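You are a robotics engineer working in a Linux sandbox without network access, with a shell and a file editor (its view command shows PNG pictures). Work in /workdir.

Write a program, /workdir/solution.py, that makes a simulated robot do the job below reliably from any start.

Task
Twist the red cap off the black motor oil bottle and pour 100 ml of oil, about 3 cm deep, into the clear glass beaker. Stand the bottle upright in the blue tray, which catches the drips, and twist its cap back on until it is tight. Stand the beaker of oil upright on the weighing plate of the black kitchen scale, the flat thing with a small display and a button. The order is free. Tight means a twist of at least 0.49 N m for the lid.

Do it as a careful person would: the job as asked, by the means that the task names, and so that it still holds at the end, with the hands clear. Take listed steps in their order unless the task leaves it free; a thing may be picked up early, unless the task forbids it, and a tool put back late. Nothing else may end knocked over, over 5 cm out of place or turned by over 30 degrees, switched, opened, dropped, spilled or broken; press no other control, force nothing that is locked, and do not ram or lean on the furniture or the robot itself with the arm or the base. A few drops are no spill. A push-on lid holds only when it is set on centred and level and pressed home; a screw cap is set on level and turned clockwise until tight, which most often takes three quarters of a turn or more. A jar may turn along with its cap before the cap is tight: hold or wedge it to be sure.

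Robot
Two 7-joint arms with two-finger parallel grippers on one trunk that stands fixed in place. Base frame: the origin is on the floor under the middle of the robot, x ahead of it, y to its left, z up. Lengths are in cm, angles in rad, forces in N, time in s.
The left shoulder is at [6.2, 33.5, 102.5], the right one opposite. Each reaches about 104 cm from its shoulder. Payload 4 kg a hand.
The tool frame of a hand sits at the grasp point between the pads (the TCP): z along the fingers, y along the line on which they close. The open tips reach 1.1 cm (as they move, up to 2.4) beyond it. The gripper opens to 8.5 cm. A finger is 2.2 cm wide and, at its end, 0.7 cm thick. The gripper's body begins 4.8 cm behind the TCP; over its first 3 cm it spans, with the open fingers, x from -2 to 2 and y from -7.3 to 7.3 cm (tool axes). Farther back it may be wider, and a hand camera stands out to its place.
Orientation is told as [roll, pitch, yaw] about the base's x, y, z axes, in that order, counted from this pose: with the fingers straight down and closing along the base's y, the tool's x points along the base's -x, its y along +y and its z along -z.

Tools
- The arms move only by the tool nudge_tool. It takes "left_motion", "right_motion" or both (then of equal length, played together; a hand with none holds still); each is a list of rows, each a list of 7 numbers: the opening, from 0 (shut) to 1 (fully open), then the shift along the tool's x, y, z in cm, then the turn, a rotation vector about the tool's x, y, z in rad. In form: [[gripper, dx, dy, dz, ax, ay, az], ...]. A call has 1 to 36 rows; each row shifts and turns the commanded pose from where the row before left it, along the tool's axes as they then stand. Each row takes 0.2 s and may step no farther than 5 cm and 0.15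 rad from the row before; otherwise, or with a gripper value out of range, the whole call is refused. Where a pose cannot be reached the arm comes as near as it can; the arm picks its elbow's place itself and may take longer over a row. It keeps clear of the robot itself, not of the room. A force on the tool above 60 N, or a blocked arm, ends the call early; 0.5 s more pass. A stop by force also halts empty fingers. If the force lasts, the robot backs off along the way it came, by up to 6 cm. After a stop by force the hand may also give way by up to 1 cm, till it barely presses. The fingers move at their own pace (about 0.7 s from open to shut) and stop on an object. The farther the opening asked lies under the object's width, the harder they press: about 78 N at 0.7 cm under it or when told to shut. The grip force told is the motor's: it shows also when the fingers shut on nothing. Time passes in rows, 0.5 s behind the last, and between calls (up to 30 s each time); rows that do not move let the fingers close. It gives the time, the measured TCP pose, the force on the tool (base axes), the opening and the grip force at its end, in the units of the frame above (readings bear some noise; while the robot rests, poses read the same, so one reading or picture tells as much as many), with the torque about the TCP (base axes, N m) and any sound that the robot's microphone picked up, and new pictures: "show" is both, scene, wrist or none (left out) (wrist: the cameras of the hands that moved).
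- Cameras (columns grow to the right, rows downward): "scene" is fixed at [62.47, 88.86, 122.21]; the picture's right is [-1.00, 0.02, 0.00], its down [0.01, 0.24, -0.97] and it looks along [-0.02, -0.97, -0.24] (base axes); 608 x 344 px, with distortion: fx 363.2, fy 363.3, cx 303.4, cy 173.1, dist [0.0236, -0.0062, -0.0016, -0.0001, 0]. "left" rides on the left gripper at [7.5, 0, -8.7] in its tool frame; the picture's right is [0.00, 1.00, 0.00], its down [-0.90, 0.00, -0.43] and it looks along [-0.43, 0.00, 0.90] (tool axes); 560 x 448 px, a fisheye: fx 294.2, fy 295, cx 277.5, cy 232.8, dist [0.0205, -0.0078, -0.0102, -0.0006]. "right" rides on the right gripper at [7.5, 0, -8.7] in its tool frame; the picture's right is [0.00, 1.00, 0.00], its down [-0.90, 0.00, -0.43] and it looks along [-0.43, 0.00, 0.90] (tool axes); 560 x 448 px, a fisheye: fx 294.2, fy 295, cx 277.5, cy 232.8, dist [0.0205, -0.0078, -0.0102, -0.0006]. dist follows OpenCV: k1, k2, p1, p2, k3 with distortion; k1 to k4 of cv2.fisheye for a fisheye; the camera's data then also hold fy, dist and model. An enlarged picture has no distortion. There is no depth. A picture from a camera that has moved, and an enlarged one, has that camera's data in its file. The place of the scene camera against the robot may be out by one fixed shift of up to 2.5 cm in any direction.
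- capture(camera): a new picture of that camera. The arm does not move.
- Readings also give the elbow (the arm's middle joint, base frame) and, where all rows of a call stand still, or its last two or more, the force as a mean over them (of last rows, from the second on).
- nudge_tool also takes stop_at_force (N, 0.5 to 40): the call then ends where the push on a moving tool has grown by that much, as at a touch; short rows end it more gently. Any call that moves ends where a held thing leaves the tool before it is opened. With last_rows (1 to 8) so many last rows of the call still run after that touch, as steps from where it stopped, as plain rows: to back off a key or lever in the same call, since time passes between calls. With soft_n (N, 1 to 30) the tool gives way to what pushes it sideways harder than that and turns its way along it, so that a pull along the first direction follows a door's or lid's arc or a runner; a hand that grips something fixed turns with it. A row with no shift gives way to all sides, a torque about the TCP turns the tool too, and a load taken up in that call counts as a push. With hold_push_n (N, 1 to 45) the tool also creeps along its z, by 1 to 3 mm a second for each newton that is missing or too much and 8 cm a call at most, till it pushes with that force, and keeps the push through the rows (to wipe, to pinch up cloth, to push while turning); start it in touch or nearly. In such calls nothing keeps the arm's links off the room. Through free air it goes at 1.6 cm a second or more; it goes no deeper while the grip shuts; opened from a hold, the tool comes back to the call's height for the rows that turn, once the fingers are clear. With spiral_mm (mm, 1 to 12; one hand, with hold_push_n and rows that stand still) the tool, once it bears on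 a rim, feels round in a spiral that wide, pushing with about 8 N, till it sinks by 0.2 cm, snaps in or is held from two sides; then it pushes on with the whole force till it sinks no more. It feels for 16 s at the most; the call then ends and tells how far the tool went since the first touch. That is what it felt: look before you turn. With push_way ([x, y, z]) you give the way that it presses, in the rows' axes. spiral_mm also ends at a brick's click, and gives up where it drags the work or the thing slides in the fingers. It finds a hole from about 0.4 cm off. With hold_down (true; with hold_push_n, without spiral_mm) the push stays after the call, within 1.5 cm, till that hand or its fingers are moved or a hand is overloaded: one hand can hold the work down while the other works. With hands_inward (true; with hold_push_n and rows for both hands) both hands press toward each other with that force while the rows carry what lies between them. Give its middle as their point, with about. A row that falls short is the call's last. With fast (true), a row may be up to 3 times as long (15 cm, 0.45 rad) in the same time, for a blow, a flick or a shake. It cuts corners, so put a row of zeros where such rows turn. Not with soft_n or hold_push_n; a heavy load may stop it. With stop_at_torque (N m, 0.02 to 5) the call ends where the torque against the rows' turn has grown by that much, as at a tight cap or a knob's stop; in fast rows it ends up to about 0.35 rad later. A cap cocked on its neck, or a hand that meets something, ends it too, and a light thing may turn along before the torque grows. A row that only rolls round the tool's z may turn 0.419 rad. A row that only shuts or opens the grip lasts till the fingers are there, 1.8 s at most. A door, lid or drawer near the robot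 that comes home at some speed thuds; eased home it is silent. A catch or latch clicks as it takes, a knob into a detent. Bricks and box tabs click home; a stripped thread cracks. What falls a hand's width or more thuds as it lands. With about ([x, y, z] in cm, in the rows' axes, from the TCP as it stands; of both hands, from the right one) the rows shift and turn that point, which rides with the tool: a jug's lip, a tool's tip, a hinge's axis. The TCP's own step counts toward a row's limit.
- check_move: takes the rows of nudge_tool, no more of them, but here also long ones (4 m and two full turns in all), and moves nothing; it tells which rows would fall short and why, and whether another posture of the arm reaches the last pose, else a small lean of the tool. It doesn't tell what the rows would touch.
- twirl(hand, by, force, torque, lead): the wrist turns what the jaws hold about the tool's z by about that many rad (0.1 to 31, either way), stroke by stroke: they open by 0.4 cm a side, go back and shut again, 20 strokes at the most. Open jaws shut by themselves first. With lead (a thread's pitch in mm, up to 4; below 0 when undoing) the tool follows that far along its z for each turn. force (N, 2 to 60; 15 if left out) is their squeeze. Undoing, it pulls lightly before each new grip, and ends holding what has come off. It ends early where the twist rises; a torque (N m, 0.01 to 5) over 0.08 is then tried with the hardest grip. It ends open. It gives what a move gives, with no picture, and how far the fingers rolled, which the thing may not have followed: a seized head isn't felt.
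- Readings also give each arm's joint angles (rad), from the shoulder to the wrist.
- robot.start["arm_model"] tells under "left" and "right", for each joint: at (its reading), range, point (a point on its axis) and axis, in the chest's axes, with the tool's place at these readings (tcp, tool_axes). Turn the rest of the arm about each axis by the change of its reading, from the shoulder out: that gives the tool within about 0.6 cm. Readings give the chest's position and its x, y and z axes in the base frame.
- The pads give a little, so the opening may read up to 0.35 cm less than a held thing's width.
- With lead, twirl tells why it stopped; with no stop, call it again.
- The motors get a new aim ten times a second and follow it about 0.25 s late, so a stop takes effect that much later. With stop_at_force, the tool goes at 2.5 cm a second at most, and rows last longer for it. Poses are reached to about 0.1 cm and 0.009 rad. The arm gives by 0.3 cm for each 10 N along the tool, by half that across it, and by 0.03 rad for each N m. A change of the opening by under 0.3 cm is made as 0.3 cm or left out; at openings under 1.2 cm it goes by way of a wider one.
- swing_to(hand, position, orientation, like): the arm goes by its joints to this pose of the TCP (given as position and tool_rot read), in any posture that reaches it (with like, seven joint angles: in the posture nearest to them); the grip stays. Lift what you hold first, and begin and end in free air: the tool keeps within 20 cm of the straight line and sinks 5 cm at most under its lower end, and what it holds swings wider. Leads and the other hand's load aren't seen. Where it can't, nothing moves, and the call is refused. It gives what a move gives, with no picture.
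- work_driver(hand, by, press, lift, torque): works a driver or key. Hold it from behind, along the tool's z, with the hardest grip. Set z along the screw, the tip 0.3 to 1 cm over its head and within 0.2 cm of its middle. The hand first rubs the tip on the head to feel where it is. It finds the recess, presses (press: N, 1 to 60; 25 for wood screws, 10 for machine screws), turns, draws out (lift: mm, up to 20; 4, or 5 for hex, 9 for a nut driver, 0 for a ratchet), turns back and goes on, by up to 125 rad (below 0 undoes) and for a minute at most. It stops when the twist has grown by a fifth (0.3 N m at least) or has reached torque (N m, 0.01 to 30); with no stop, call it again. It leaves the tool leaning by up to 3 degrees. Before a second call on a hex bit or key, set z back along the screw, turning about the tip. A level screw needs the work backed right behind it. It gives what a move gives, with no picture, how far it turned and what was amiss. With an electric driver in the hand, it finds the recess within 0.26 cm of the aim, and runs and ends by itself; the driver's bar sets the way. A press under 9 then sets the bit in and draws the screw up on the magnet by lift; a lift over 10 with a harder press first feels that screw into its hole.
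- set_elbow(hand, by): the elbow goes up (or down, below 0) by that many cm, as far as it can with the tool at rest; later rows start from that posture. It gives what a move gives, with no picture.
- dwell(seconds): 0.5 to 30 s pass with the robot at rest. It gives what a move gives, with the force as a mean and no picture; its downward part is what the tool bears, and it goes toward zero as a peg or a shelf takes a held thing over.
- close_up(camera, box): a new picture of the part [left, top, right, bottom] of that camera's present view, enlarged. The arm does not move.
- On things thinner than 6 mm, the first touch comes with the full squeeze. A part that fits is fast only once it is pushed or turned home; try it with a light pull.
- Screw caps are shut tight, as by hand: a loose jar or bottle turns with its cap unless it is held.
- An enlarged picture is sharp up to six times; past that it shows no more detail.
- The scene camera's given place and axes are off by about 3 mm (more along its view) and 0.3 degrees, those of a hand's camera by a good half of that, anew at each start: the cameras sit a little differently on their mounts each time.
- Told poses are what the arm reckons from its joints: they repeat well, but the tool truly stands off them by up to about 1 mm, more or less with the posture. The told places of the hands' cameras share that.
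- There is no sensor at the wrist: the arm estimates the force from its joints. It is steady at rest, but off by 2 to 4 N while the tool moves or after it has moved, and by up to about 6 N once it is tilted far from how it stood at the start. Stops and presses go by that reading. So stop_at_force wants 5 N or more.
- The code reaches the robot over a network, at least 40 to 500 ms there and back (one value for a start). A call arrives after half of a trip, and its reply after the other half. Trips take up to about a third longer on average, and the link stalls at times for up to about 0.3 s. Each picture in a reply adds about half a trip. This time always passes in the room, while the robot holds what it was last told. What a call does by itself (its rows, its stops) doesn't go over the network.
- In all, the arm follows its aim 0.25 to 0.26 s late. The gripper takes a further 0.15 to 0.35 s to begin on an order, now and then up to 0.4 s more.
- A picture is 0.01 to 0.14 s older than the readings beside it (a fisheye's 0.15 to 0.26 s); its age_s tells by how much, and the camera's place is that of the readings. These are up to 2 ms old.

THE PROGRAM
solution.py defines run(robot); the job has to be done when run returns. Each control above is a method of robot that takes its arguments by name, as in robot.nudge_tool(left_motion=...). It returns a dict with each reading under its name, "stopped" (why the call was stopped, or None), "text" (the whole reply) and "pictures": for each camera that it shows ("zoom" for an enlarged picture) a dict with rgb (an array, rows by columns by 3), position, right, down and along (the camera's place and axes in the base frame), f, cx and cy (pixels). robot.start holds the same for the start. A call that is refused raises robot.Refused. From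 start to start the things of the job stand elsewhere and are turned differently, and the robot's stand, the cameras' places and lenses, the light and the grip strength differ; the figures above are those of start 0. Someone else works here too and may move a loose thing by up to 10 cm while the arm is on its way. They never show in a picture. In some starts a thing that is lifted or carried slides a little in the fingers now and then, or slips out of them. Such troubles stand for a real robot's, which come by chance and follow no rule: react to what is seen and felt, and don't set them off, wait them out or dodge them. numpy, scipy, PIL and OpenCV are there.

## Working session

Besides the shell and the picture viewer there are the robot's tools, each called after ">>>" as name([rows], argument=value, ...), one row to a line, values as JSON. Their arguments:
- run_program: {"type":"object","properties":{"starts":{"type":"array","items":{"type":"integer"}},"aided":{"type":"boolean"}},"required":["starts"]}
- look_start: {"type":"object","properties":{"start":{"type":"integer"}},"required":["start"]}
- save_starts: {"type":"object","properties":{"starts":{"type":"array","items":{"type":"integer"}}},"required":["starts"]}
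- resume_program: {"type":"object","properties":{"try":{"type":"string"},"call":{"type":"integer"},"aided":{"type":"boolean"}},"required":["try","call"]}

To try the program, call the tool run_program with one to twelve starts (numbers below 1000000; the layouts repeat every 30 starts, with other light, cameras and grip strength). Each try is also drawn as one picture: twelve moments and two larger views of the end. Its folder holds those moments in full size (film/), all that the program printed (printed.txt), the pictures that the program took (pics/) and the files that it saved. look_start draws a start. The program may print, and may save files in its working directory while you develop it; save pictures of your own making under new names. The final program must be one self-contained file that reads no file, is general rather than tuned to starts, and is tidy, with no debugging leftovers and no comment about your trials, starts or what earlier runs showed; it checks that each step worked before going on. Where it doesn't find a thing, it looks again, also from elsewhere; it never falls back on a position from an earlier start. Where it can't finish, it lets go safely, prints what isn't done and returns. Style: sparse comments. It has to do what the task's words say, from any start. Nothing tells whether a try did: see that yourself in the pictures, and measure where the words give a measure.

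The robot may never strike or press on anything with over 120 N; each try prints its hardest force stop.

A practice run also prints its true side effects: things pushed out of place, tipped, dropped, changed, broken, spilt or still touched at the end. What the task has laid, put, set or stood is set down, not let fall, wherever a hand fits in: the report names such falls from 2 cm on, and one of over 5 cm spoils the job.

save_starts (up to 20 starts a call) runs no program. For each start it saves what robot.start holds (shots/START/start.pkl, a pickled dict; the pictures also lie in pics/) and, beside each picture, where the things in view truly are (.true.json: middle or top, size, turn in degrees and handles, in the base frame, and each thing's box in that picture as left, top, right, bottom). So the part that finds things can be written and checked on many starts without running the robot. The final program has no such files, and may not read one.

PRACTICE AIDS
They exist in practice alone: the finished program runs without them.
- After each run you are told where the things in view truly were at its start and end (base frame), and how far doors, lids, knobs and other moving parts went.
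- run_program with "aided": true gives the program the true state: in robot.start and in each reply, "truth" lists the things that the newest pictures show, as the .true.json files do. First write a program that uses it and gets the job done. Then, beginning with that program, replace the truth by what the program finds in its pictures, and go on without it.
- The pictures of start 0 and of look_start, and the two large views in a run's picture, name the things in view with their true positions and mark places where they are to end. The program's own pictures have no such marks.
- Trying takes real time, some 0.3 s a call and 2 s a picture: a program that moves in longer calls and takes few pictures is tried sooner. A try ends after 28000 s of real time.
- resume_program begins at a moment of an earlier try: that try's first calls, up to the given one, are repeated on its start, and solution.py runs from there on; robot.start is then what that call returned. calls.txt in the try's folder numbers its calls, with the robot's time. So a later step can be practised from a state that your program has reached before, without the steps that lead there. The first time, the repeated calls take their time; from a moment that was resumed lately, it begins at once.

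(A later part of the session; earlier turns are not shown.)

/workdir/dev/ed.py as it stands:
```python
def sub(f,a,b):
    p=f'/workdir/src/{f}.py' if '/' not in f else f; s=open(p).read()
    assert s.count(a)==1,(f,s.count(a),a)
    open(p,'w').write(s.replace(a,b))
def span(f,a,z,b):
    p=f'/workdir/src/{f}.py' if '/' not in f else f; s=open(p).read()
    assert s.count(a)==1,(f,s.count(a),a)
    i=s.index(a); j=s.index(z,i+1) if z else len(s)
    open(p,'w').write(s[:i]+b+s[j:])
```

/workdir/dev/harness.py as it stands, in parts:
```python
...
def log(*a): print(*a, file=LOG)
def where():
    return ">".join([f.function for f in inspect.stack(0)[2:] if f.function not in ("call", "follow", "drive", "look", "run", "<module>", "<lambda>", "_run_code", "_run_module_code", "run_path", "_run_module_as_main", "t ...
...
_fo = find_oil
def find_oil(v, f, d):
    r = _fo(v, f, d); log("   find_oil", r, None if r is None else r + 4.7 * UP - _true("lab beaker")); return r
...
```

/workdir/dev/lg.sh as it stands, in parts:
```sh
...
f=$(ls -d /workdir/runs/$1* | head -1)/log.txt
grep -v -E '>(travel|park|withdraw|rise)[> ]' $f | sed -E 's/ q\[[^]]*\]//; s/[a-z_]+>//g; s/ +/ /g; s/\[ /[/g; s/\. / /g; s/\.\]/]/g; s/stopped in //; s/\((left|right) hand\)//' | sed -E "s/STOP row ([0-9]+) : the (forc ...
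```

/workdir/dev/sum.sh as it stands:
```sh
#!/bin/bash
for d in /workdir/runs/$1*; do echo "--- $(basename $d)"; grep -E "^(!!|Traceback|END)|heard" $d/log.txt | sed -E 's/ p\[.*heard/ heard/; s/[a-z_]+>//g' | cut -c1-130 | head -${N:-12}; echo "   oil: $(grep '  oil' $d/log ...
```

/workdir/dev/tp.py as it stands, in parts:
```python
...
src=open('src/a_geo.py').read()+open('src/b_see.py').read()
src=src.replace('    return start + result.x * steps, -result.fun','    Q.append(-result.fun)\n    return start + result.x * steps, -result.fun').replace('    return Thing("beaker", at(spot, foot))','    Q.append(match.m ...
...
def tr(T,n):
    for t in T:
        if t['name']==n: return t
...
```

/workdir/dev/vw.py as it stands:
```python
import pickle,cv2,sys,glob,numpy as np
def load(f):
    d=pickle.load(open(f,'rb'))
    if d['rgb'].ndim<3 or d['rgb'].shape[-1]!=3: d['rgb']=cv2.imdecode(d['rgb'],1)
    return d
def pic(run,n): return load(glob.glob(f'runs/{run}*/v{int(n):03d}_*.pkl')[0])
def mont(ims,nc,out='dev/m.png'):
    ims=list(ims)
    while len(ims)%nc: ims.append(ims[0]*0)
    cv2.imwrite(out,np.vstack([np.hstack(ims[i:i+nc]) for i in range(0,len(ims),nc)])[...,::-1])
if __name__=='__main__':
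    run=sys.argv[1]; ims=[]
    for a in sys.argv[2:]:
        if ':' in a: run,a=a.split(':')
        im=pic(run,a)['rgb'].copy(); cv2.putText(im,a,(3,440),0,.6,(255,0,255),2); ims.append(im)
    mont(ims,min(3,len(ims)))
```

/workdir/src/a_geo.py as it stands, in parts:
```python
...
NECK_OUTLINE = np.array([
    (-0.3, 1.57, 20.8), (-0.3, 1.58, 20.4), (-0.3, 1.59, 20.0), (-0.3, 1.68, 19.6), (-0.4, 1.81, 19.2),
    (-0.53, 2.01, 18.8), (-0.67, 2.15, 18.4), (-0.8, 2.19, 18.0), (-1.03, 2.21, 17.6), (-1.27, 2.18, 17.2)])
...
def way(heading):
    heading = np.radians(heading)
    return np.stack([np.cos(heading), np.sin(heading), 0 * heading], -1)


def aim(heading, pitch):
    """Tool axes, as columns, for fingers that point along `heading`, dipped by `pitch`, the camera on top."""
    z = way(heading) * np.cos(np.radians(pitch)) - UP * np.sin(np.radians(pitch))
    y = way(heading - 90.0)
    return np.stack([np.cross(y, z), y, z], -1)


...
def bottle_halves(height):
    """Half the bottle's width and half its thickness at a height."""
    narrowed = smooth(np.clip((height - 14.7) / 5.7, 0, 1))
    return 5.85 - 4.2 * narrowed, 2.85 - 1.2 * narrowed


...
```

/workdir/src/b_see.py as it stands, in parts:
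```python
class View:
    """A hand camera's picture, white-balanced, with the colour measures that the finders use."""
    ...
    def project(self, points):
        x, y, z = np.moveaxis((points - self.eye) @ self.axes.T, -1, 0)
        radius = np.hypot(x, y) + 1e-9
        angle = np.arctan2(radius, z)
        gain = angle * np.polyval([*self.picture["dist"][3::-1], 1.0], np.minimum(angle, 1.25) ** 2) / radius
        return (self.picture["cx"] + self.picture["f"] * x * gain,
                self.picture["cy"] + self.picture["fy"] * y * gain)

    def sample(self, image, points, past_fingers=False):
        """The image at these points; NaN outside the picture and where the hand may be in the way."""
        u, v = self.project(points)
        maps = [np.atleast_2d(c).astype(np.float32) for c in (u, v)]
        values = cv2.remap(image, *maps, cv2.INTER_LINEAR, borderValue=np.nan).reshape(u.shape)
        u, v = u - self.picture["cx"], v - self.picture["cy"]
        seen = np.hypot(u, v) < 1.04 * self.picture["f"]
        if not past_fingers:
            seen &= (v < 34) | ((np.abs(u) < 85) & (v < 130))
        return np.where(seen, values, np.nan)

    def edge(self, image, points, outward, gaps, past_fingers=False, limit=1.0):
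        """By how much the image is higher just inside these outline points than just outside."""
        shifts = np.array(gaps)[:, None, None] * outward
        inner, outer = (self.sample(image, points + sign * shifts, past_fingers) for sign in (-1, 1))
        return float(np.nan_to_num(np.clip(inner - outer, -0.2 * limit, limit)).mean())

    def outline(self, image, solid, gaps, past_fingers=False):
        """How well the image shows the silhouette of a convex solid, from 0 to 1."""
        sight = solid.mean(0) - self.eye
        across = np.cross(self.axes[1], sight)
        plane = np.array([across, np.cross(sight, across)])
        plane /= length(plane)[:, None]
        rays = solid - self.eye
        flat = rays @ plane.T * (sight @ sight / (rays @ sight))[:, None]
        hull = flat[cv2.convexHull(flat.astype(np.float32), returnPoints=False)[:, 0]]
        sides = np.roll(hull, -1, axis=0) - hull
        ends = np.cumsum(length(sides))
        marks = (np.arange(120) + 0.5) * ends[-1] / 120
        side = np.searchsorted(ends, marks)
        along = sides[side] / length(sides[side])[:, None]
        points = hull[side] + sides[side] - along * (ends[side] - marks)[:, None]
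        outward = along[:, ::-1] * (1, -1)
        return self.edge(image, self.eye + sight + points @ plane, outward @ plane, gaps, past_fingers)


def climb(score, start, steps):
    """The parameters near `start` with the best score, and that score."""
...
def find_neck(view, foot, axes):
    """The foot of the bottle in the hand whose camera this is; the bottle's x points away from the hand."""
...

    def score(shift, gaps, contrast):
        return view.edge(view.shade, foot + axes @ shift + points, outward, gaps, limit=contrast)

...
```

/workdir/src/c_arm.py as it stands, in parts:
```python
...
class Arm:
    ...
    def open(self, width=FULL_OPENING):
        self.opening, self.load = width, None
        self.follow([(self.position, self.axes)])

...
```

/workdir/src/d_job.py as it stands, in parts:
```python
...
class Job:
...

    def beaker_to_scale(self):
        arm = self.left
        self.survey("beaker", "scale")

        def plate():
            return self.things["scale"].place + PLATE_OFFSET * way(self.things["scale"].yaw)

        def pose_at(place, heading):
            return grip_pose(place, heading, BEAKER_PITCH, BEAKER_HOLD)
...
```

View /workdir/dev/m.png

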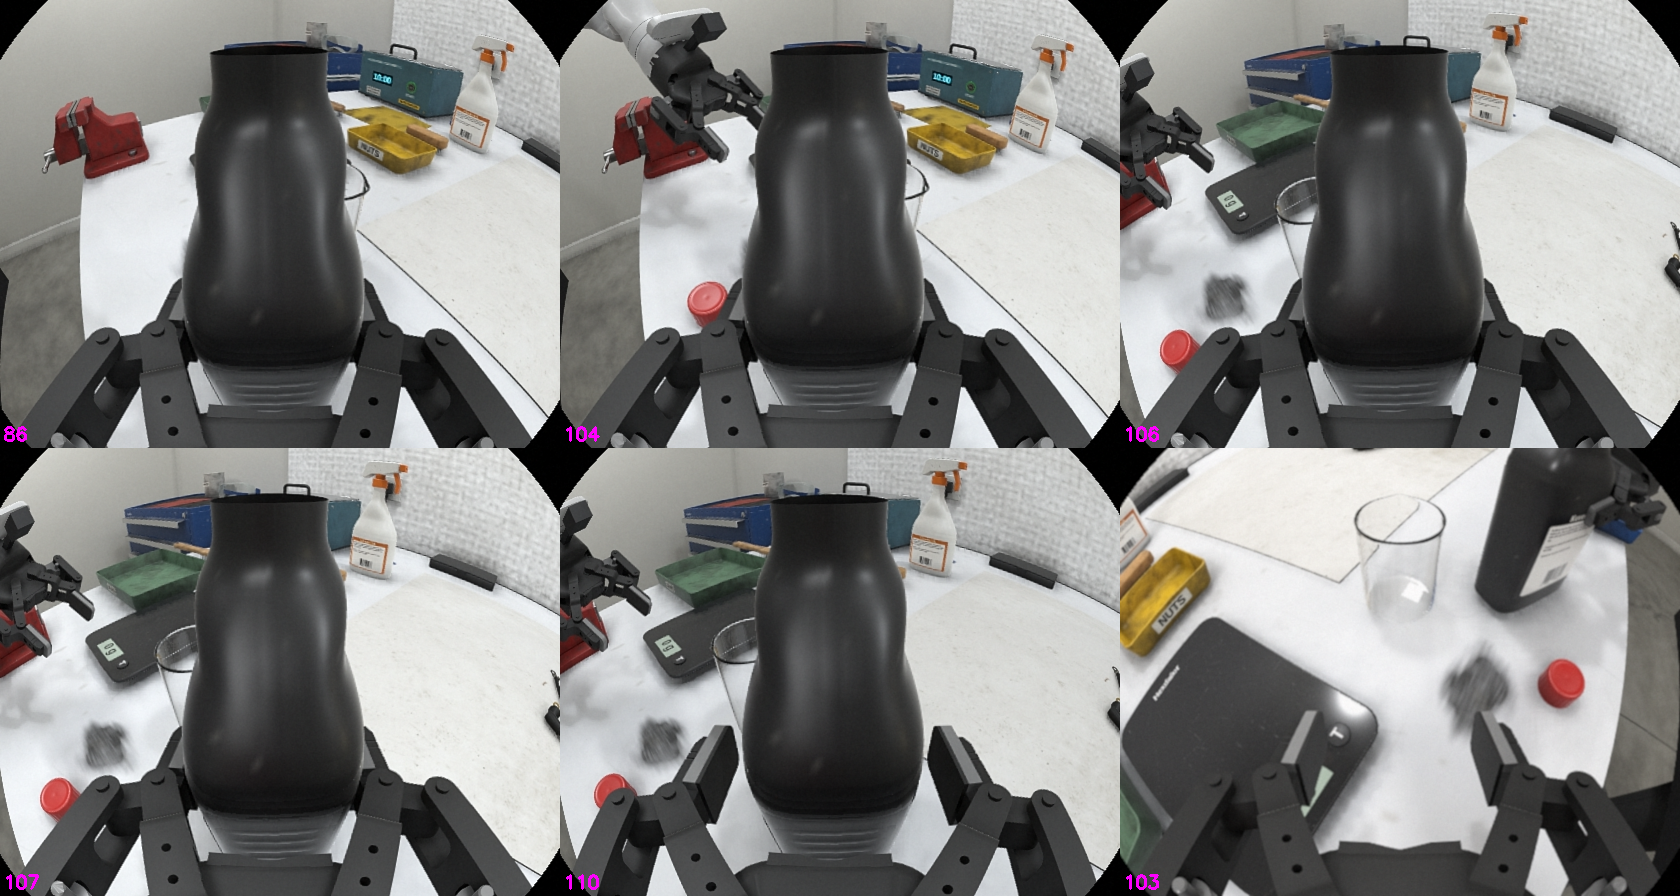

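```bash
cd /workdir && cat dev/tneck2.py; grep -E "^#(1[89]|2[0-7]|3[6-9]|4[01]) " runs/023_start4/log.txt | sed -E 's/ F\[.*q\[/ q[/' | cut -c1-170; grep -h "swing" runs/023_start[123]/log.txt | sed -E 's/ F\[.*q\[/ q[/' | cut -c1-170
```

```text
import sys; sys.path.insert(0,'dev')
import tp
from tp import *
from vw import load
s=tp.src.replace("        if score(shift, (0.08,), 0.4) / 0.4 >= least:","        QQ.append(round(score(shift, (0.08,), 0.4) / 0.4,2))\n        if QQ[-1] >= least:")
QQ=[]; exec(s)
for run in sys.argv[1:]:
  hold=np.array([-2.3,0,12.])
  for i,f in enumerate(sorted(glob.glob(f'runs/{run}*/v*_right.pkl'))):
    d=load(f)
    if 'in_hand' not in d['where'] or 'cap_in' in d['where']: continue
    st=d['state']; p=np.array(st['right_position']); R=Rotation.from_euler('xyz',st['right_tool_rot']).as_matrix()@np.diag([-1.,1,-1])
    axes=R@aim(0.,15.).T; QQ.clear(); t0=time.time()
    foot=find_neck(View(d),p-axes@hold,axes); t=tr(d['truth'],'motor oil bottle')
    if foot is not None: hold=axes.T@(p-foot)
    if len(QQ)>1 or i%8==0: print(f[-13:-10],QQ,hold,None if foot is None else axes.T@(foot+11.15*axes[:,2]-t['centre']),f'{time.time()-t0:.1f}s')
#18 t=42.0 R open_bottle>hold_bottle>move_bottle>withdraw>open n1 p[ 59.03  -2.34 107.32] w6.67 q[ 1.1  0.4  0.6  1.5  0.2  0.8 -0.7]
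#19 t=43.8 R open_bottle>hold_bottle>move_bottle>withdraw n6 p[ 54.39  -2.45 113.85] w6.67 q[ 1.2  0.3  0.6  1.4  0.2  1.  -0.7]
#20 look right open_bottle>hold_bottle
#21 t=46.9 R open_bottle>hold_bottle>park>travel>move n10 p[ 36.15 -26.01 130.11] w6.67 q[ 1.3 -0.4  0.3  1.5  0.6  1.6 -0.8]
#22 t=47.7 R open_bottle>hold_bottle>park>travel>move n1 p[ 35.98 -26.01 129.99] w6.67 q[ 1.3 -0.4  0.3  1.5  0.6  1.6 -0.8]
#23 t=49.1 R recover>withdraw>open n1 p[ 35.97 -26.01 130.  ] w8.47 q[ 1.3 -0.4  0.3  1.5  0.6  1.6 -0.8]
#24 t=49.9 L recover>withdraw>open n1 p[ 35.99  25.99 129.99] w8.52 q[ 0.4 -0.4 -0.1  1.5  0.2  1.4 -0.4]
#25 check open_bottle>hold_bottle>move_bottle>approach>plan>grip_heading>best>gets_to>reaches every row is in reach
#26 t=52.8 R open_bottle>hold_bottle>move_bottle>approach>travel>move n10 p[ 55.18  -4.44 114.08] w7.49 q[ 1.2  0.2  1.   1.5 -0.4  0.9  0.3]
#27 t=53.6 R open_bottle>hold_bottle>move_bottle>approach>travel>move n1 p[ 54.99  -4.49 113.88] w7.49 q[ 1.3  0.2  1.   1.6 -0.4  0.9  0.3]
#36 t=66.9 R open_bottle>hold_bottle>move_bottle>withdraw>open n1 p[ 59.37  -2.41 107.5 ] w6.67 q[ 1.1  0.4  0.8  1.6 -0.6  0.7  0.5]
#37 t=68.7 R open_bottle>hold_bottle>move_bottle>withdraw n6 p[ 55.42  -4.75 113.98] w6.67 q[ 1.2  0.2  0.9  1.5 -0.4  0.9  0.3]
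#38 look right open_bottle>hold_bottle
#39 t=71.8 R open_bottle>hold_bottle>park>travel>move n10 p[ 35.85 -25.9  130.01] w6.67 q[ 1.3 -0.4  0.3  1.5  0.6  1.6 -0.8]
#40 t=72.6 R open_bottle>hold_bottle>park>travel>move n1 p[ 36.02 -26.01 129.99] w6.67 q[ 1.3 -0.4  0.3  1.5  0.6  1.6 -0.8]
#41 t=80.5 R open_bottle>hold_bottle>swing n0 p[ 54.01 -14.   121.05] w6.67 q[ 0.1 -0.   0.1  2.1  1.4 -0.8 -1.1]
#1 t=9.5 L look_round>survey>park>swing n0 p[ 36.03  25.95 130.05] w8.52 q[ 0.4 -0.4 -0.1  1.5  0.2  1.4 -0.4]
#2 t=19.3 R look_round>survey>park>swing n0 p[ 35.97 -26.03 129.98] w8.52 q[ 0.4 -0.4 -0.1  1.5  0.2  1.4 -0.4]
#21 t=53.4 R open_bottle>hold_bottle>swing n0 p[ 53.96 -14.06 121.03] w6.68 q[ 0.  -0.   0.1  2.1  1.5 -0.8 -1.1]
#272 t=345.0 R bottle_to_tray>survey>park>swing n0 p[ 35.92 -26.01 130.  ] w8.48 q[ 0.4 -0.4 -0.1  1.5  0.2  1.4 -0.4]
#1 t=9.9 L look_round>survey>park>swing n0 p[ 36.01  25.96 130.  ] w8.52 q[ 0.4 -0.4 -0.1  1.5  0.2  1.4 -0.4]
#2 t=19.3 R look_round>survey>park>swing n0 p[ 36.02 -26.03 129.99] w8.52 q[ 0.4 -0.4 -0.1  1.5  0.2  1.4 -0.4]
#25 t=61.2 R open_bottle>hold_bottle>swing n0 p[ 53.99 -14.06 120.99] w6.57 q[ 0.2 -0.   0.2  2.1  1.4 -0.8 -1.1]
#279 t=351.2 R bottle_to_tray>survey>park>swing n0 p[ 36.03 -26.   129.99] w8.44 q[ 0.4 -0.4 -0.1  1.5  0.3  1.4 -0.4]
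#1 t=9.3 L look_round>survey>park>swing n0 p[ 35.97  26.03 129.97] w8.53 q[ 0.4 -0.4 -0.1  1.5  0.2  1.4 -0.4]
#2 t=19.2 R look_round>survey>park>swing n0 p[ 35.95 -26.01 129.96] w8.53 q[ 0.4 -0.4 -0.1  1.5  0.2  1.4 -0.4]
#23 t=60.0 R open_bottle>hold_bottle>swing n0 p[ 54.01 -14.01 120.97] w6.65 q[-0.1 -0.  -0.   2.1  1.5 -0.8 -1.1]
#272 t=400.1 R bottle_to_tray>survey>park>swing n0 p[ 36.   -25.95 129.97] w8.45 q[ 0.4 -0.4 -0.1  1.5  0.2  1.4 -0.4]
```

```bash
cd /workdir && cat dev/lib0.py | head -80; python3 - <<'E'
import pickle
d=pickle.load(open('/workdir/shots/0/start.pkl','rb'))
for j in d['arm_model']['right']['joints'] if 'joints' in d['arm_model']['right'] else [d['arm_model']['right']]: print(j)
E
```

```text
import numpy as np, cv2, pickle, time
from scipy.spatial.transform import Rotation as Rot
from scipy.optimize import least_squares
np.set_printoptions(precision=3, suppress=True, linewidth=160)
R0 = np.diag([-1.0, 1.0, -1.0])
UP = np.array([0, 0, 1.0])
def rv(v): return Rot.from_rotvec(v).as_matrix()
def logr(R): return Rot.from_matrix(R).as_rotvec()
def aim(heading, down, roll=0.0):
    h, d = np.radians(heading), np.radians(down)
    z = np.array([np.cos(h)*np.cos(d), np.sin(h)*np.cos(d), -np.sin(d)])
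    y = np.array([np.sin(h), -np.cos(h), 0])
    return np.column_stack([np.cross(y, z), y, z]) @ rv([0, 0, np.radians(roll)])
def rpy(R):
    import warnings
    with warnings.catch_warnings():
        warnings.simplefilter('ignore')
        return Rot.from_matrix(R @ R0.T).as_euler('xyz').tolist()

class Kin:
    def __init__(s, m, chest):
        s.at=np.array(m['at']); s.lo,s.hi=np.array(m['range']).T
        s.pt=np.array(m['point'])+chest; s.ax=np.array(m['axis']); s.ax/=np.linalg.norm(s.ax,axis=1)[:,None]
        s.tcp=np.array(m['tcp'])+chest; s.R=Rot.from_matrix(np.array(m['tool_axes']).T).as_matrix()
    def fk(s,q):
        R=np.eye(3); t=np.zeros(3); P=[];A=[]
        Rs=Rot.from_rotvec(s.ax*(q-s.at)[:,None]).as_matrix()
        for i in range(7):
            P.append(R@s.pt[i]+t); A.append(R@s.ax[i])
            t=t+R@(s.pt[i]-Rs[i]@s.pt[i]); R=R@Rs[i]
        return R@s.tcp+t,R@s.R,np.array(P),np.array(A)

class Bot:
    def __init__(s, robot):
        s.r=robot; s.last=robot.start; s.grip={h:min(1.0,robot.start[h+'_width']/8.5) for h in ('left','right')}
        s.n=0; s.log=[]
    def pose(s,h):
        return np.array(s.last[h+'_position']), Rot.from_euler('xyz',s.last[h+'_tool_rot']).as_matrix()@R0
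    def take(s,rep):
        s.last={**s.last,**rep}
        if rep.get('stopped'): print('  STOPPED',rep['stopped'])
        for l in rep['text'].split('\n'):
            if not l.startswith(('time','left_','right_','chest','left joints','right joints')): print('  >>',l)
        return rep
    def rows(s,h,path,grip=None):
        p,R=s.pose(h); out=[]
        if grip is not None: s.grip[h]=grip
        for p2,R2 in path:
            out.append([s.grip[h],*(R.T@(p2-p)),*logr(R.T@R2)]); p,R=p2,R2
        return [[float(x) for x in r] for r in out]
    def line(s,h,p2,R2=None,step=4,turn=.12,n=None):
        p,R=s.pose(h); p2=np.array(p2,float)
        if R2 is None: R2=R
        w=logr(R.T@R2)
        n=n or max(1,int(np.ceil(max(np.linalg.norm(p2-p)/step,np.linalg.norm(w)/turn))))
        return [(p+(p2-p)*k/n,R@rv(w*k/n)) for k in range(1,n+1)]
    def play(s,h,rows,**kw):
        for i in range(0,len(rows),36):
            rep=s.take(s.r.nudge_tool(**{h+'_motion':rows[i:i+36]},**kw))
            if rep.get('stopped'): break
        return rep
    def go(s,h,p,R=None,grip=None,step=4,turn=.12,**kw):
        rep=s.play(h,s.rows(h,s.line(h,p,R,step,turn),grip),**kw)
        q,Q=s.pose(h)
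        print(f"t={s.last['time']:.1f} go {h} err",q-np.array(p),np.linalg.norm(logr(Q.T@R)).round(4) if R is not None else '', 'q',s.last[h+'_joint angles'],'F',s.last[h+'_wrist_force'],'T',s.last[h+'_torque'],'w',s.last[h+'_width'],s.last[h+'_gripper_force'])
        return rep
    def swing(s,h,p,R,like=None):
        kw={} if like is None else {'like':list(map(float,like))}
        rep=s.take(s.r.swing_to(hand=h,position=list(map(float,p)),orientation=rpy(R),**kw))
        q,Q=s.pose(h)
        print(f"t={s.last['time']:.1f} swing {h} err",q-np.array(p),np.linalg.norm(logr(Q.T@R)).round(4),'q',s.last[h+'_joint angles'],s.last[h+'_elbow'])
        return rep
    def setgrip(s,h,g):
        s.grip[h]=g
        rep=s.play(h,[[g,0,0,0,0,0,0]])
        print(f"t={s.last['time']:.1f} grip {h}",g,'w',s.last[h+'_width'],s.last[h+'_gripper_force'],'F',s.last[h+'_wrist_force'],'T',s.last[h+'_torque'])
        return rep
    def snap(s,cam,name=None,box=None):
        rep=s.r.capture(camera=cam) if box is None else s.r.close_up(camera=cam,box=[int(b) for b in box])
        pic=rep['pictures'][cam if box is None else 'zoom']
{'at': [0.5599, 0.13387, -0.0569, 1.20567, 0.00733, 1.80258, 2.52584], 'range': [[-3.05433, 3.05433], [-2.19911, 2.19911], [-3.05433, 3.05433], [0.03491, 2.53073], [-3.05433, 3.05433], [-2.04204, 2.04204], [-3.05433, 3.05433]], 'point': [[6.0, -33.0, -12.84], [6.29, -33.46, 0.0], [9.0, -32.5, 20.85], [11.02, -30.49, 41.7], [27.22, -18.27, 46.49], [35.64, -12.31, 48.92], [35.62, -12.3, 32.17]], 'axis': [[0.0, 0.0, 1.0], [-0.5311, 0.8473, 0.0], [-0.1132, -0.0709, -0.991], [-0.578, 0.816, 0.0076], [-0.7953, -0.5612, -0.2292], [-0.5766, 0.817, 0.0004], [0.0006, -0.0001, 1.0]], 'slides': [False, False, False, False, False, False, False], 'tcp': [35.61, -12.3, 17.97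], 'tool_axes': [[-1.0, 0.0011, 0.0006], [0.0011, 1.0, 0.0001], [-0.0006, 0.0001, -1.0]]}
```

```bash
cd /workdir && cat dev/tp.py | head -30; cat > dev/neckset.py <<'E'
import sys; sys.path.insert(0,'dev')
from tp import *
from vw import load
def items(runs,every=1):
  for run in runs:
   for dd in sorted(glob.glob(f'runs/{run}*')):
    k=0
    for f in sorted(glob.glob(f'{dd}/v*_right.pkl')):
      d=load(f)
      if 'bottle_in_hand' not in d['where'] or 'motor oil bottle' not in d['fresh']: continue
      k+=1
      tl=tr(d['truth'],'motor oil bottle')['tilt']
      if tl>60 and k%every: continue
      st=d['state']; p=np.array(st['right_position']); R=Rotation.from_euler('xyz',st['right_tool_rot']).as_matrix()@np.diag([-1.,1,-1])
      axes=R@aim(0.,15.).T; t=tr(d['truth'],'motor oil bottle')
      yield f,d,p,axes,np.array(t['centre'])-11.15*axes[:,2]
if __name__=='__main__':
  n=0
  for f,d,p,axes,foot in items(['018','019','020','021','023'],4): n+=1
  print(n)
E
python3 dev/neckset.py
```

```text
import pickle,sys,time,glob
src=open('src/a_geo.py').read()+open('src/b_see.py').read()
src=src.replace('    return start + result.x * steps, -result.fun','    Q.append(-result.fun)\n    return start + result.x * steps, -result.fun').replace('    return Thing("beaker", at(spot, foot))','    Q.append(match.max())\n    return Thing("beaker", at(spot, foot))')
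Q=[]
exec(src)
np.set_printoptions(precision=2,suppress=True,linewidth=170)
def tr(T,n):
    for t in T:
        if t['name']==n: return t
def err(th,t,per=180,off=0):
    q=f'q{Q[-1]:.2f}'
    if th is None: return 'NONE '+q
    p=th.place+(PLATE_OFFSET*way(th.yaw) if th.kind=='scale' else 0)
    e=p[:2]-np.array(t.get('centre',t.get('top')))[:2]
    return f"{e[0]:5.2f} {e[1]:5.2f} "+(f"{wrap(th.yaw-t['yaw']-off,per):5.1f} " if th.kind not in('beaker','cap') else '')+q
if __name__=="__main__":
  for s in range(10):
    L,R=[pickle.load(open(f'runs/014_start{s}/{n}.pkl','rb')) for n in('sl','sr')]
    T=L['truth']+R['truth']
    t0=time.time()
    V=[View(L),View(R)]
    e=find_edge(V); Z=(e,)+WORK_ZONE[1:]
    print(s,f'edge {e:.1f}','| bot',err(find_bottle(V,WORK_ZONE),tr(T,'motor oil bottle')),'| bk',err(find_beaker(V,WORK_ZONE),tr(T,'lab beaker')),'| tray',err(find_tray(V,WORK_ZONE),tr(T,'bolt tray')),'| sc',err(find_scale(V,Z),tr(T,'kitchen scale pan'),360,90),f'{time.time()-t0:.1f}s')
    th=[find_bottle(V,WORK_ZONE),find_beaker(V,WORK_ZONE),find_tray(V,WORK_ZONE),find_scale(V,Z)]
    C=find_clutter(V,th,e); im=np.clip(C*25,0,255).astype(np.uint8)[::-1,::-1]
    ims=globals().setdefault('ims',[]); ims.append(cv2.resize(im,None,fx=3,fy=3,interpolation=0))
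  cv2.imwrite('dev/m.png',np.vstack([np.hstack(ims[:5]),np.hstack(ims[5:])]))
275
```

```bash
cd /workdir && cat > dev/t1.py <<'E'
import sys; sys.path.insert(0,'dev')
from neckset import *
ims=[]
for run,k in (('019',0),('023_start1',4),('023_start2',4),('023_start3',4),('023_start4',4),('021_start6',4)):
    L=[x for _,x in zip(range(k+1),items([run]))]; f,d,p,axes,foot=L[-1]
    v=View(d); im=cv2.resize(d['rgb'],None,fx=2,fy=2,interpolation=cv2.INTER_CUBIC)
    im=(255*(im/255.)**0.6).astype(np.uint8)
    fo=find_neck(v,foot,axes)
    if 'start4' in run: fo=foot
    ang=np.linspace(0,2*np.pi,360); sec=np.column_stack([np.cos(ang),np.sin(ang)]); sec=np.sign(sec)*np.sqrt(abs(sec))
    P=np.vstack([np.column_stack([sec*bottle_halves(h),np.full(360,h)]) for h in np.arange(8,20.8,0.05)])
    u,w=v.project(fo+P@axes.T)
    for r in range(60,300,12):
        m=np.where(abs(w-r)<0.7)[0]
        for j in (m[u[m].argmin()],m[u[m].argmax()]):
            cv2.circle(im,(int(u[j]*2+.5),int(w[j]*2+.5)),2,(0,255,0),-1)
        if run=='019': print(r,P[j])
    for s in (1,-1):
        u,w=v.project(fo+(NECK_OUTLINE*(1,s,1))@axes.T)
        for a,b in zip(u,w): cv2.circle(im,(int(a*2+.5),int(b*2+.5)),2,(255,0,0),-1)
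    ims.append(im[40:640,300:820])
mont=__import__('vw').mont; mont(ims,3)
E
python3 dev/t1.py
```

```text
60 [-0.92 -1.61 20.7 ]
72 [-0.95 -1.6  20.4 ]
84 [-0.97 -1.61 20.1 ]
96 [-1.02 -1.64 19.8 ]
108 [-1.01 -1.71 19.45]
120 [-1.25 -1.73 19.2 ]
132 [-1.33 -1.81 18.9 ]
144 [-1.4  -1.89 18.6 ]
156 [-1.62 -1.95 18.35]
168 [-1.81 -2.02 18.1 ]
180 [-1.89 -2.12 17.8 ]
192 [-2.1  -2.19 17.55]
204 [-2.22 -2.29 17.25]
216 [-2.47 -2.34 17.05]
228 [-2.72 -2.38 16.85]
240 [-2.96 -2.42 16.65]
252 [-3.21 -2.45 16.45]
264 [-3.45 -2.48 16.25]
276 [-3.65 -2.52 16.  ]
288 [-3.83 -2.56 15.75]
```

View /workdir/dev/m.png

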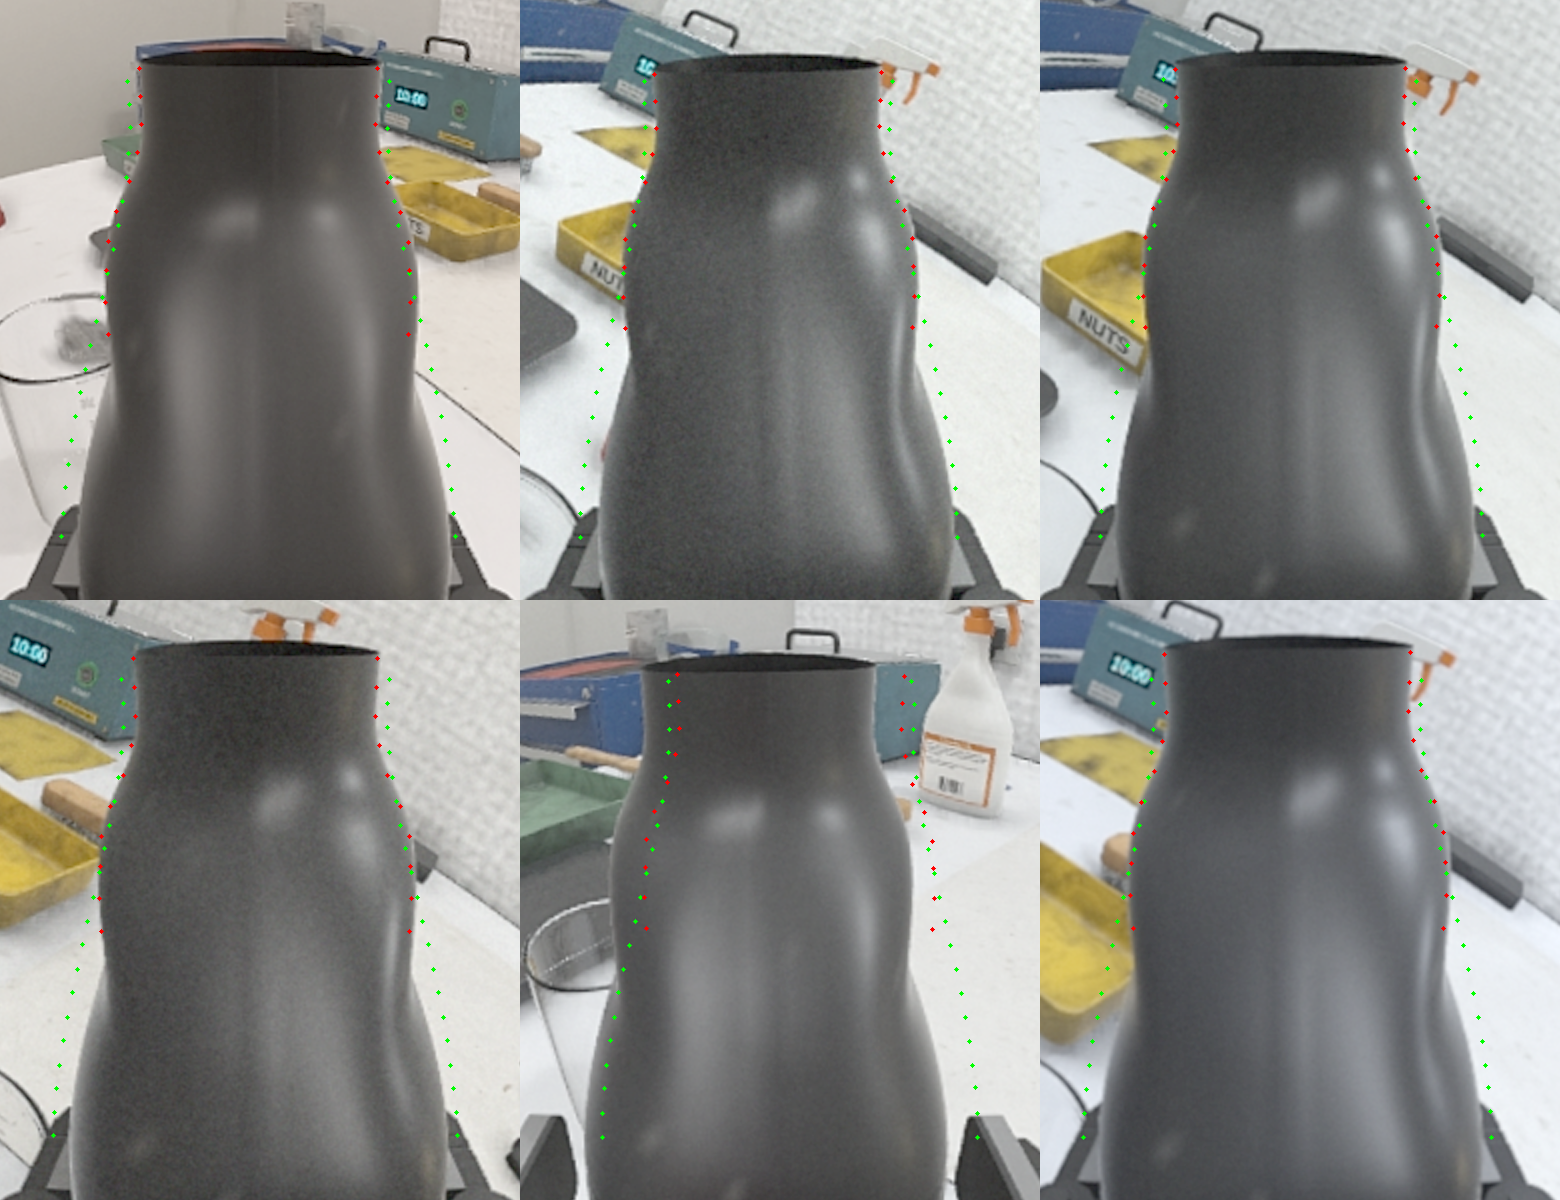

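```bash
cd /workdir && python3 - <<'E'
import sys; sys.path.insert(0,'dev')
from ed import *
sub('b_see','''        maps = [np.atleast_2d(c).astype(np.float32) for c in (u, v)]''','''        maps = [c.reshape(-1, c.shape[-1]).astype(np.float32) for c in (u, v)]''')
span('b_see','    def edge(self','    def outline(','''    def edge(self, image, points, outward, gaps, past_fingers=False, limit=1.0):
        """By how much the image is higher just inside these outline points than just outside."""
        steps = [self.sample(image, points - gap * outward, past_fingers)
                 - self.sample(image, points + gap * outward, past_fingers) for gap in gaps]
        return np.nan_to_num(np.clip(steps, -0.2 * limit, limit)).mean((0, -1))

''')
span('b_see','    def score(shift, gaps, contrast):','def find_oil','''    black = view.shade - view.colour

    def score(shifts, gaps, contrast):
        return view.edge(black, (foot + shifts @ axes.T)[..., None, :] + points, outward, gaps, limit=contrast) / contrast

    for reach, least in (((0.5, 0.1, 0.3), 0.75), ((1.5, 0.7, 1.5), 0.7), ((3.0, 0.7, 5.1), 0.55)):
        ranges = [np.arange(-far, far + 0.01, step) for far, step in zip(reach, (0.25, 0.1, 0.15))]
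        shifts = np.stack(np.meshgrid(*ranges), -1).reshape(-1, 3)
        scores = score(shifts, (0.08,), 0.4)
        if scores.max() >= least:
            return foot + axes @ climb(lambda x: score(x, (0.02, 0.04), 1.0), shifts[scores.argmax()], (0.15, 0.04, 0.06))[0]
    return None


''')
E
cat > dev/t2.py <<'E'
import sys; sys.path.insert(0,'dev')
import tp
from neckset import *
s=tp.src.replace("        if scores.max() >= least:","        QQ.append(round(float(scores.max()),2))\n        if scores.max() >= least:").replace("view.shade - view.colour","view.shade - K*view.colour")
QQ=[]; K=float(sys.argv[1]); exec(s)
for run in ['018','019','020','021_start5','021_start6','023_start1','023_start2','023_start3','023_start4']:
    E=[];S=[];T=[];off=np.zeros(3)
    for f,d,p,axes,foot in items([run],4):
        QQ.clear(); v=View(d); t0=time.time(); r=find_neck(v,foot+axes@off,axes); T.append(time.time()-t0)
        if r is None: print('   none',f[-13:-10],QQ); continue
        e=axes.T@(r-foot); E.append(e); S.append(QQ[-1] if len(QQ)==1 else -QQ[-1]); off=np.median(E,0)
    E=np.array(E); m=np.median(E,0); S=np.array(S)
    print(run,len(E),'med',m,'sd',(E-m).std(0),'max',abs(E-m).max(0),'q',np.sort(abs(S))[:3],'later',(S<0).sum(),f't {max(T):.1f}')
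E
python3 dev/t2.py 0 & python3 dev/t2.py 1 > /tmp/o1; wait; cat /tmp/o1
```

```text
018 27 med [-0.35 -0.69  0.5 ] sd [0.22 0.24 0.21] max [0.46 0.7  0.56] q [0.68 0.68 0.7 ] later 13 t 0.9
019 41 med [ 0.17 -0.07  0.14] sd [0.06 0.05 0.09] max [0.19 0.1  0.23] q [0.86 0.86 0.86] later 0 t 0.0
018 27 med [-0.34 -0.68  0.5 ] sd [0.2  0.24 0.2 ] max [0.44 0.69 0.56] q [0.67 0.68 0.7 ] later 13 t 0.7
019 41 med [ 0.15 -0.07  0.14] sd [0.06 0.05 0.09] max [0.18 0.1  0.22] q [0.86 0.86 0.86] later 0 t 0.1
numpy/_core/fromnumeric.py:3860: RuntimeWarning: Mean of empty slice.
  return _methods._mean(a, axis=axis, dtype=dtype,
numpy/_core/_methods.py:144: RuntimeWarning: invalid value encountered in scalar divide
  ret = ret.dtype.type(ret / rcount)
numpy/_core/_methods.py:222: RuntimeWarning: Degrees of freedom <= 0 for slice
  ret = _var(a, axis=axis, dtype=dtype, out=out, ddof=ddof,
numpy/_core/_methods.py:180: RuntimeWarning: invalid value encountered in divide
  arrmean = um.true_divide(arrmean, div, out=arrmean,
numpy/_core/_methods.py:214: RuntimeWarning: invalid value encountered in scalar divide
  ret = ret.dtype.type(ret / rcount)
Traceback (most recent call last):
  File "/workdir/dev/t2.py", line 13, in <module>
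    print(run,len(E),'med',m,'sd',(E-m).std(0),'max',abs(E-m).max(0),'q',np.sort(abs(S))[:3],'later',(S<0).sum(),f't {max(T):.1f}')
                                                     ~~~~~~~~~~~~^^^
ValueError: zero-size array to reduction operation maximum which has no identity
numpy/_core/fromnumeric.py:3860: RuntimeWarning: Mean of empty slice.
  return _methods._mean(a, axis=axis, dtype=dtype,
numpy/_core/_methods.py:144: RuntimeWarning: invalid value encountered in scalar divide
  ret = ret.dtype.type(ret / rcount)
numpy/_core/_methods.py:222: RuntimeWarning: Degrees of freedom <= 0 for slice
  ret = _var(a, axis=axis, dtype=dtype, out=out, ddof=ddof,
numpy/_core/_methods.py:180: RuntimeWarning: invalid value encountered in divide
  arrmean = um.true_divide(arrmean, div, out=arrmean,
numpy/_core/_methods.py:214: RuntimeWarning: invalid value encountered in scalar divide
  ret = ret.dtype.type(ret / rcount)
Traceback (most recent call last):
  File "/workdir/dev/t2.py", line 13, in <module>
    print(run,len(E),'med',m,'sd',(E-m).std(0),'max',abs(E-m).max(0),'q',np.sort(abs(S))[:3],'later',(S<0).sum(),f't {max(T):.1f}')
                                                     ~~~~~~~~~~~~^^^
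ValueError: zero-size array to reduction operation maximum which has no identity
```

```bash
cd /workdir && sed -i "s/'018','019','020','021_start5'/'021_start5'/" dev/t2.py; python3 dev/t2.py 0 & python3 dev/t2.py 1 > /tmp/o1; wait; cat /tmp/o1; grep -E "bottle tool|bottle_in_hand " runs/018*/log.txt | sed -E 's/[a-z_]+>//g' | cut -c1-120 | head -24
```

```text
021_start5 32 med [-0.13  0.18 -0.1 ] sd [0.08 0.05 0.07] max [0.16 0.13 0.12] q [0.78 0.79 0.86] later 0 t 0.0
021_start6 28 med [-0.12  0.08  0.31] sd [0.03 0.04 0.04] max [0.1  0.13 0.07] q [0.9 0.9 0.9] later 0 t 0.0
023_start1 29 med [-0.14  0.01 -0.1 ] sd [0.14 0.06 0.06] max [0.37 0.14 0.2 ] q [0.86 0.87 0.89] later 0 t 0.0
023_start2 29 med [-0.24  0.    0.02] sd [0.06 0.05 0.05] max [0.14 0.1  0.13] q [0.87 0.88 0.9 ] later 0 t 0.0
023_start3 28 med [-0.2  -0.    0.22] sd [0.11 0.04 0.04] max [0.26 0.11 0.08] q [0.88 0.9  0.91] later 0 t 0.0
023_start4 5 med [-0.21  0.43 -0.01] sd [0.09 0.02 0.03] max [0.21 0.06 0.07] q [0.85 0.88 0.92] later 1 t 0.1
021_start5 32 med [-0.16  0.18 -0.1 ] sd [0.05 0.04 0.07] max [0.13 0.11 0.12] q [0.83 0.88 0.89] later 0 t 0.0
021_start6 28 med [-0.12  0.08  0.31] sd [0.04 0.04 0.04] max [0.11 0.12 0.07] q [0.91 0.91 0.92] later 0 t 0.0
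023_start1 29 med [-0.16  0.01 -0.09] sd [0.06 0.05 0.05] max [0.11 0.12 0.13] q [0.9  0.91 0.92] later 0 t 0.0
023_start2 29 med [-0.25  0.    0.02] sd [0.05 0.04 0.05] max [0.09 0.09 0.13] q [0.9  0.92 0.93] later 0 t 0.0
023_start3 28 med [-0.21 -0.    0.22] sd [0.08 0.04 0.04] max [0.15 0.14 0.07] q [0.89 0.91 0.92] later 0 t 0.0
023_start4 5 med [-0.22  0.43 -0.01] sd [0.03 0.01 0.03] max [0.07 0.01 0.07] q [0.92 0.95 0.95] later 1 t 0.1
#60 look right bottle_in_hand bottle tool[-0.43 -0.06  2.35] tilt 0 yaw -119.0
   bottle_in_hand hold [-2.2   0.06 12.14] err [ 0.05 -0.12  0.03] tilt 0.2
#61 look right bottle_in_hand bottle tool[-0.43 -0.06  2.35] tilt 0 yaw -119.0
   bottle_in_hand hold [-2.21  0.06 12.14] err [ 0.05 -0.12  0.03] tilt 0.2
#62 look right bottle_in_hand bottle tool[-0.43 -0.06  2.35] tilt 0 yaw -119.0
   bottle_in_hand hold [-2.22  0.06 12.14] err [ 0.06 -0.12  0.03] tilt 0.2
#76 look right bottle_in_hand bottle tool[-0.35 -0.05  2.26] tilt 0 yaw -119.0
   bottle_in_hand hold [-2.11 -0.1  12.13] err [ 0.02  0.06 -0.06] tilt 0.2
#78 look right bottle_in_hand bottle tool[-1.66 -0.07  2.21] tilt 0 yaw -157.0
   bottle_in_hand hold [-1.63 -0.23 13.27] err [-0.07  0.16  0.05] tilt 0.5
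#80 look right bottle_in_hand bottle tool[-4.77 -0.35  2.65] tilt 20 yaw -156.0
   bottle_in_hand hold [-1.63 -0.23 13.27] err [ 0.31 -0.12  3.17] tilt 24.8
#83 look right bottle_in_hand bottle tool[-4.81 -0.34  2.62] tilt 41 yaw -156.0
   bottle_in_hand hold [-1.63 -0.23 13.27] err [ 0.35 -0.11  3.2 ] tilt 45.9
#87 look right bottle_in_hand bottle tool[-4.74 -0.36  2.65] tilt 43 yaw -156.0
   bottle_in_hand hold [-1.63 -0.23 13.27] err [ 0.3  -0.13  3.14] tilt 48.1
#90 look right bottle_in_hand bottle tool[-4.8  -0.26  2.64] tilt 45 yaw -155.0
   bottle_in_hand hold [-1.63 -0.23 13.27] err [ 0.32 -0.03  3.19] tilt 50.3
#93 look right bottle_in_hand bottle tool[-4.81 -0.31  2.63] tilt 47 yaw -156.0
   bottle_in_hand hold [-1.63 -0.23 13.27] err [ 0.34 -0.08  3.2 ] tilt 52.0
#96 look right bottle_in_hand bottle tool[-4.83 -0.28  2.62] tilt 49 yaw -156.0
   bottle_in_hand hold [-1.63 -0.23 13.27] err [ 0.35 -0.05  3.22] tilt 54.2
#99 look right bottle_in_hand bottle tool[-4.83 -0.3   2.65] tilt 51 yaw -156.0
   bottle_in_hand hold [-1.63 -0.23 13.27] err [ 0.32 -0.07  3.23] tilt 56.1
```

```bash
cd /workdir && cat > dev/disp.py <<'E'
import sys; sys.path.insert(0,'dev')
from tp import *
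from vw import load, mont
import re
ims=[]
for run in sys.argv[1:]:
  for dd in sorted(glob.glob(f'runs/{run}*')):
    fs=sorted(glob.glob(f'{dd}/v*_left.pkl'))
    best=None
    for f in fs[-2:]:
        d=load(f)
        if 'beaker_to_scale' not in d['where'] or 'carry' in d['where'] or 'approach' in d['where']: continue
        v=View(d); t=tr(d['truth'],'kitchen scale pan'); c=np.array(t['top']); yaw=t['yaw']+90
        g=np.stack(np.meshgrid(np.linspace(4,-4,240),np.linspace(-8.4,-12.6,126)),-1)
        P=c+g[...,1:]*way(yaw)+g[...,:1]*way(yaw+90)
        u,w=v.project(P); best=cv2.remap(d['rgb'],u.astype('f4'),w.astype('f4'),cv2.INTER_CUBIC)
    if best is None: continue
    oil=re.findall(r'  oil (\S+)',open(dd+'/log.txt').read())
    cv2.putText(best,dd[5:].replace('start','')+f' {float(oil[-1]):.0f}' if oil else '',(2,14),0,.5,(255,0,255),1); ims.append(best)
mont(ims,min(5,len(ims)))
E
python3 dev/disp.py 021 023
```

```text
(no output)
```

View /workdir/dev/m.png

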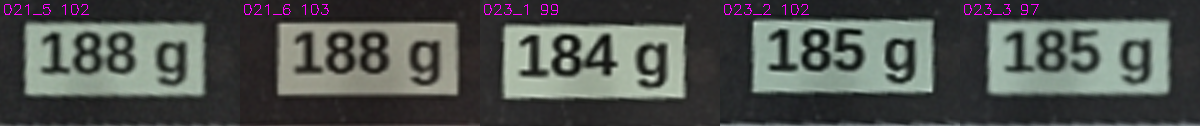

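```bash
cd /workdir && for r in 023_start1 023_start2 023_start3 021_start5 021_start6; do echo $r; grep -E "close_bottle>(stroke |grip_cap>grip|withdraw>open)" runs/$r/log.txt | grep -v " R " | sed -E 's/[a-z_]+>//g; s/ q\[[^]]*\]//; s/ p\[[^]]* ([0-9.]+) *\]/ z\1/; s/stopped in //; s/ +/ /g' | cut -c1-190 | tail -7; done
```

```text
023_start1
#250 t=301.4 L open n1 z108.17 w3.92 F[0. 1. 3.] T[ 0.13 -0.04 -0.12]
#251 t=305.2 L stroke n16 z108.09 w3.92 F[1. 4. 7.] T[-0.14 0.01 -0.24]
#256 t=314.1 L open n1 z108.11 w3.92 F[-0. -1. 1.] T[ 0.13 -0.1 0.04]
#257 t=316.8 L stroke n16 z108.03 w3.92 F[1. 1. 2.] T[ 0.19 0.33 -0.47] STOP row 9 (left hand): the torque grew by the amount asked; the commanded pose is now the measured one
#262 t=323.0 L open n1 z108.05 w3.92 F[ 1. -1. 2.] T[0.56 0.11 0.11]
#263 t=324.1 L stroke n16 z108.03 w3.92 F[-2. 0. 2.] T[ 0.3 -0.09 -0.74] STOP row 3 (left hand): the torque grew by the amount asked; the commanded pose is now the measured one
#264 t=325.6 L open n1 z108. w6.60 F[ 0. -2. 1.] T[ 0.25 -0.12 0.11]
023_start2
#257 t=304.8 L open n1 z108.19 w3.93 F[1. 3. 1.] T[-0.13 -0.09 0.05]
#258 t=308.6 L stroke n16 z108.12 w3.93 F[1. 6. 9.] T[ 0.31 0.02 -0.14]
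#263 t=317.6 L open n1 z107.99 w3.93 F[-0. 4. 1.] T[-0.02 -0.12 0.05]
#264 t=320.3 L stroke n16 z107.94 w3.93 F[-2. 4. -0.] T[-0.1 -0.02 -0.22] STOP row 10 (left hand): the torque grew by the amount asked; the commanded pose is now the measured one
#269 t=328.4 L open n1 z108.08 w3.96 F[2. 3. 1.] T[-0.14 0.04 -0.12]
#270 t=329.4 L stroke n16 z108.08 w3.96 F[-0. 5. -1.] T[-0.31 -0.01 -0.81] STOP row 3 (left hand): the torque grew by the amount asked; the commanded pose is now the measured one
#271 t=330.6 L open n1 z108.07 w6.72 F[-0. 1. -1.] T[-0.12 0.01 -0.11]
023_start3
#250 t=352.0 L open n1 z108.04 w3.95 F[-0. 0. -1.] T[ 0.11 0.18 -0.04]
#251 t=356.0 L stroke n16 z107.97 w3.95 F[-0. -0. 8.] T[0.03 0.32 0.03]
#256 t=364.6 L open n1 z108.02 w3.95 F[-2. -1. -2.] T[ 0.07 0.13 -0.01]
#257 t=367.8 L stroke n16 z107.95 w3.95 F[-0. -0. -2.] T[-0.15 0.03 -0.14] STOP row 12 (left hand): the torque grew by the amount asked; the commanded pose is now the measured one
#262 t=375.7 L open n1 z107.95 w3.95 F[-2. 0. -2.] T[ 0.27 -0.05 0.02]
#263 t=376.9 L stroke n16 z107.98 w3.95 F[-1. 2. -3.] T[-0.12 0. -0.65] STOP row 3 (left hand): the torque grew by the amount asked; the commanded pose is now the measured one
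#264 t=378.6 L open n1 z107.98 w6.72 F[-2. -0. -2.] T[ 0.2 -0.4 0.16]
021_start5
#258 t=283.5 L open n1 z108.24 w3.91 F[-0. 1. -1.] T[-0.13 -0.03 -0.03]
#259 t=288.5 L stroke n22 z108.1 w3.91 F[ 2. -1. 8.] T[ 0.04 -0.29 0.08]
#264 t=297.5 L open n1 z108.07 w3.88 F[ 0. -2. 0.] T[0.07 0.04 0.26]
#265 t=301.4 L stroke n22 z107.99 w3.88 F[-0. -0. -1.] T[ 0.04 -0.13 -0.11] STOP row 14 (left hand): the torque grew by the amount asked; the commanded pose is now the measured one
#270 t=308.1 L open n1 z108.08 w3.95 F[-1. -1. 0.] T[-0.09 -0.01 0.06]
#271 t=309.2 L stroke n22 z108.08 w3.95 F[ 0. -2. -1.] T[0.1 0.2 0.13] STOP row 3 (left hand): the torque grew by the amount asked; the commanded pose is now the measured one
#272 t=310.6 L open n1 z108.08 w6.73 F[ 1. -1. -1.] T[0. 0.19 0.15]
021_start6
#219 t=327.7 L open n1 z108.11 w3.92 F[-1. 2. -1.] T[-0.44 -0.27 -0.11]
#220 t=332.9 L stroke n22 z108.08 w3.97 F[-3. 1. 7.] T[-0.06 -0.42 -0.22]
#225 t=344.0 L open n1 z108.03 w3.92 F[-0. 1. -1.] T[-0.37 -0.26 -0.09]
#226 t=347.7 L stroke n22 z108.01 w3.92 F[0. 0. 1.] T[-0.23 -0.17 -0.36] STOP row 13 (left hand): the torque grew by the amount asked; the commanded pose is now the measured one
#231 t=356.1 L open n1 z107.87 w3.97 F[0. 1. 1.] T[-0.39 -0.22 0.05]
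#232 t=357.4 L stroke n22 z107.87 w3.97 F[-0. 2. -0.] T[-0.38 -0.27 -0.5 ] STOP row 3 (left hand): the torque grew by the amount asked; the commanded pose is now the measured one
#233 t=359.1 L open n1 z107.9 w6.72 F[-0. 1. -1.] T[-0.37 -0.32 -0.03]
```

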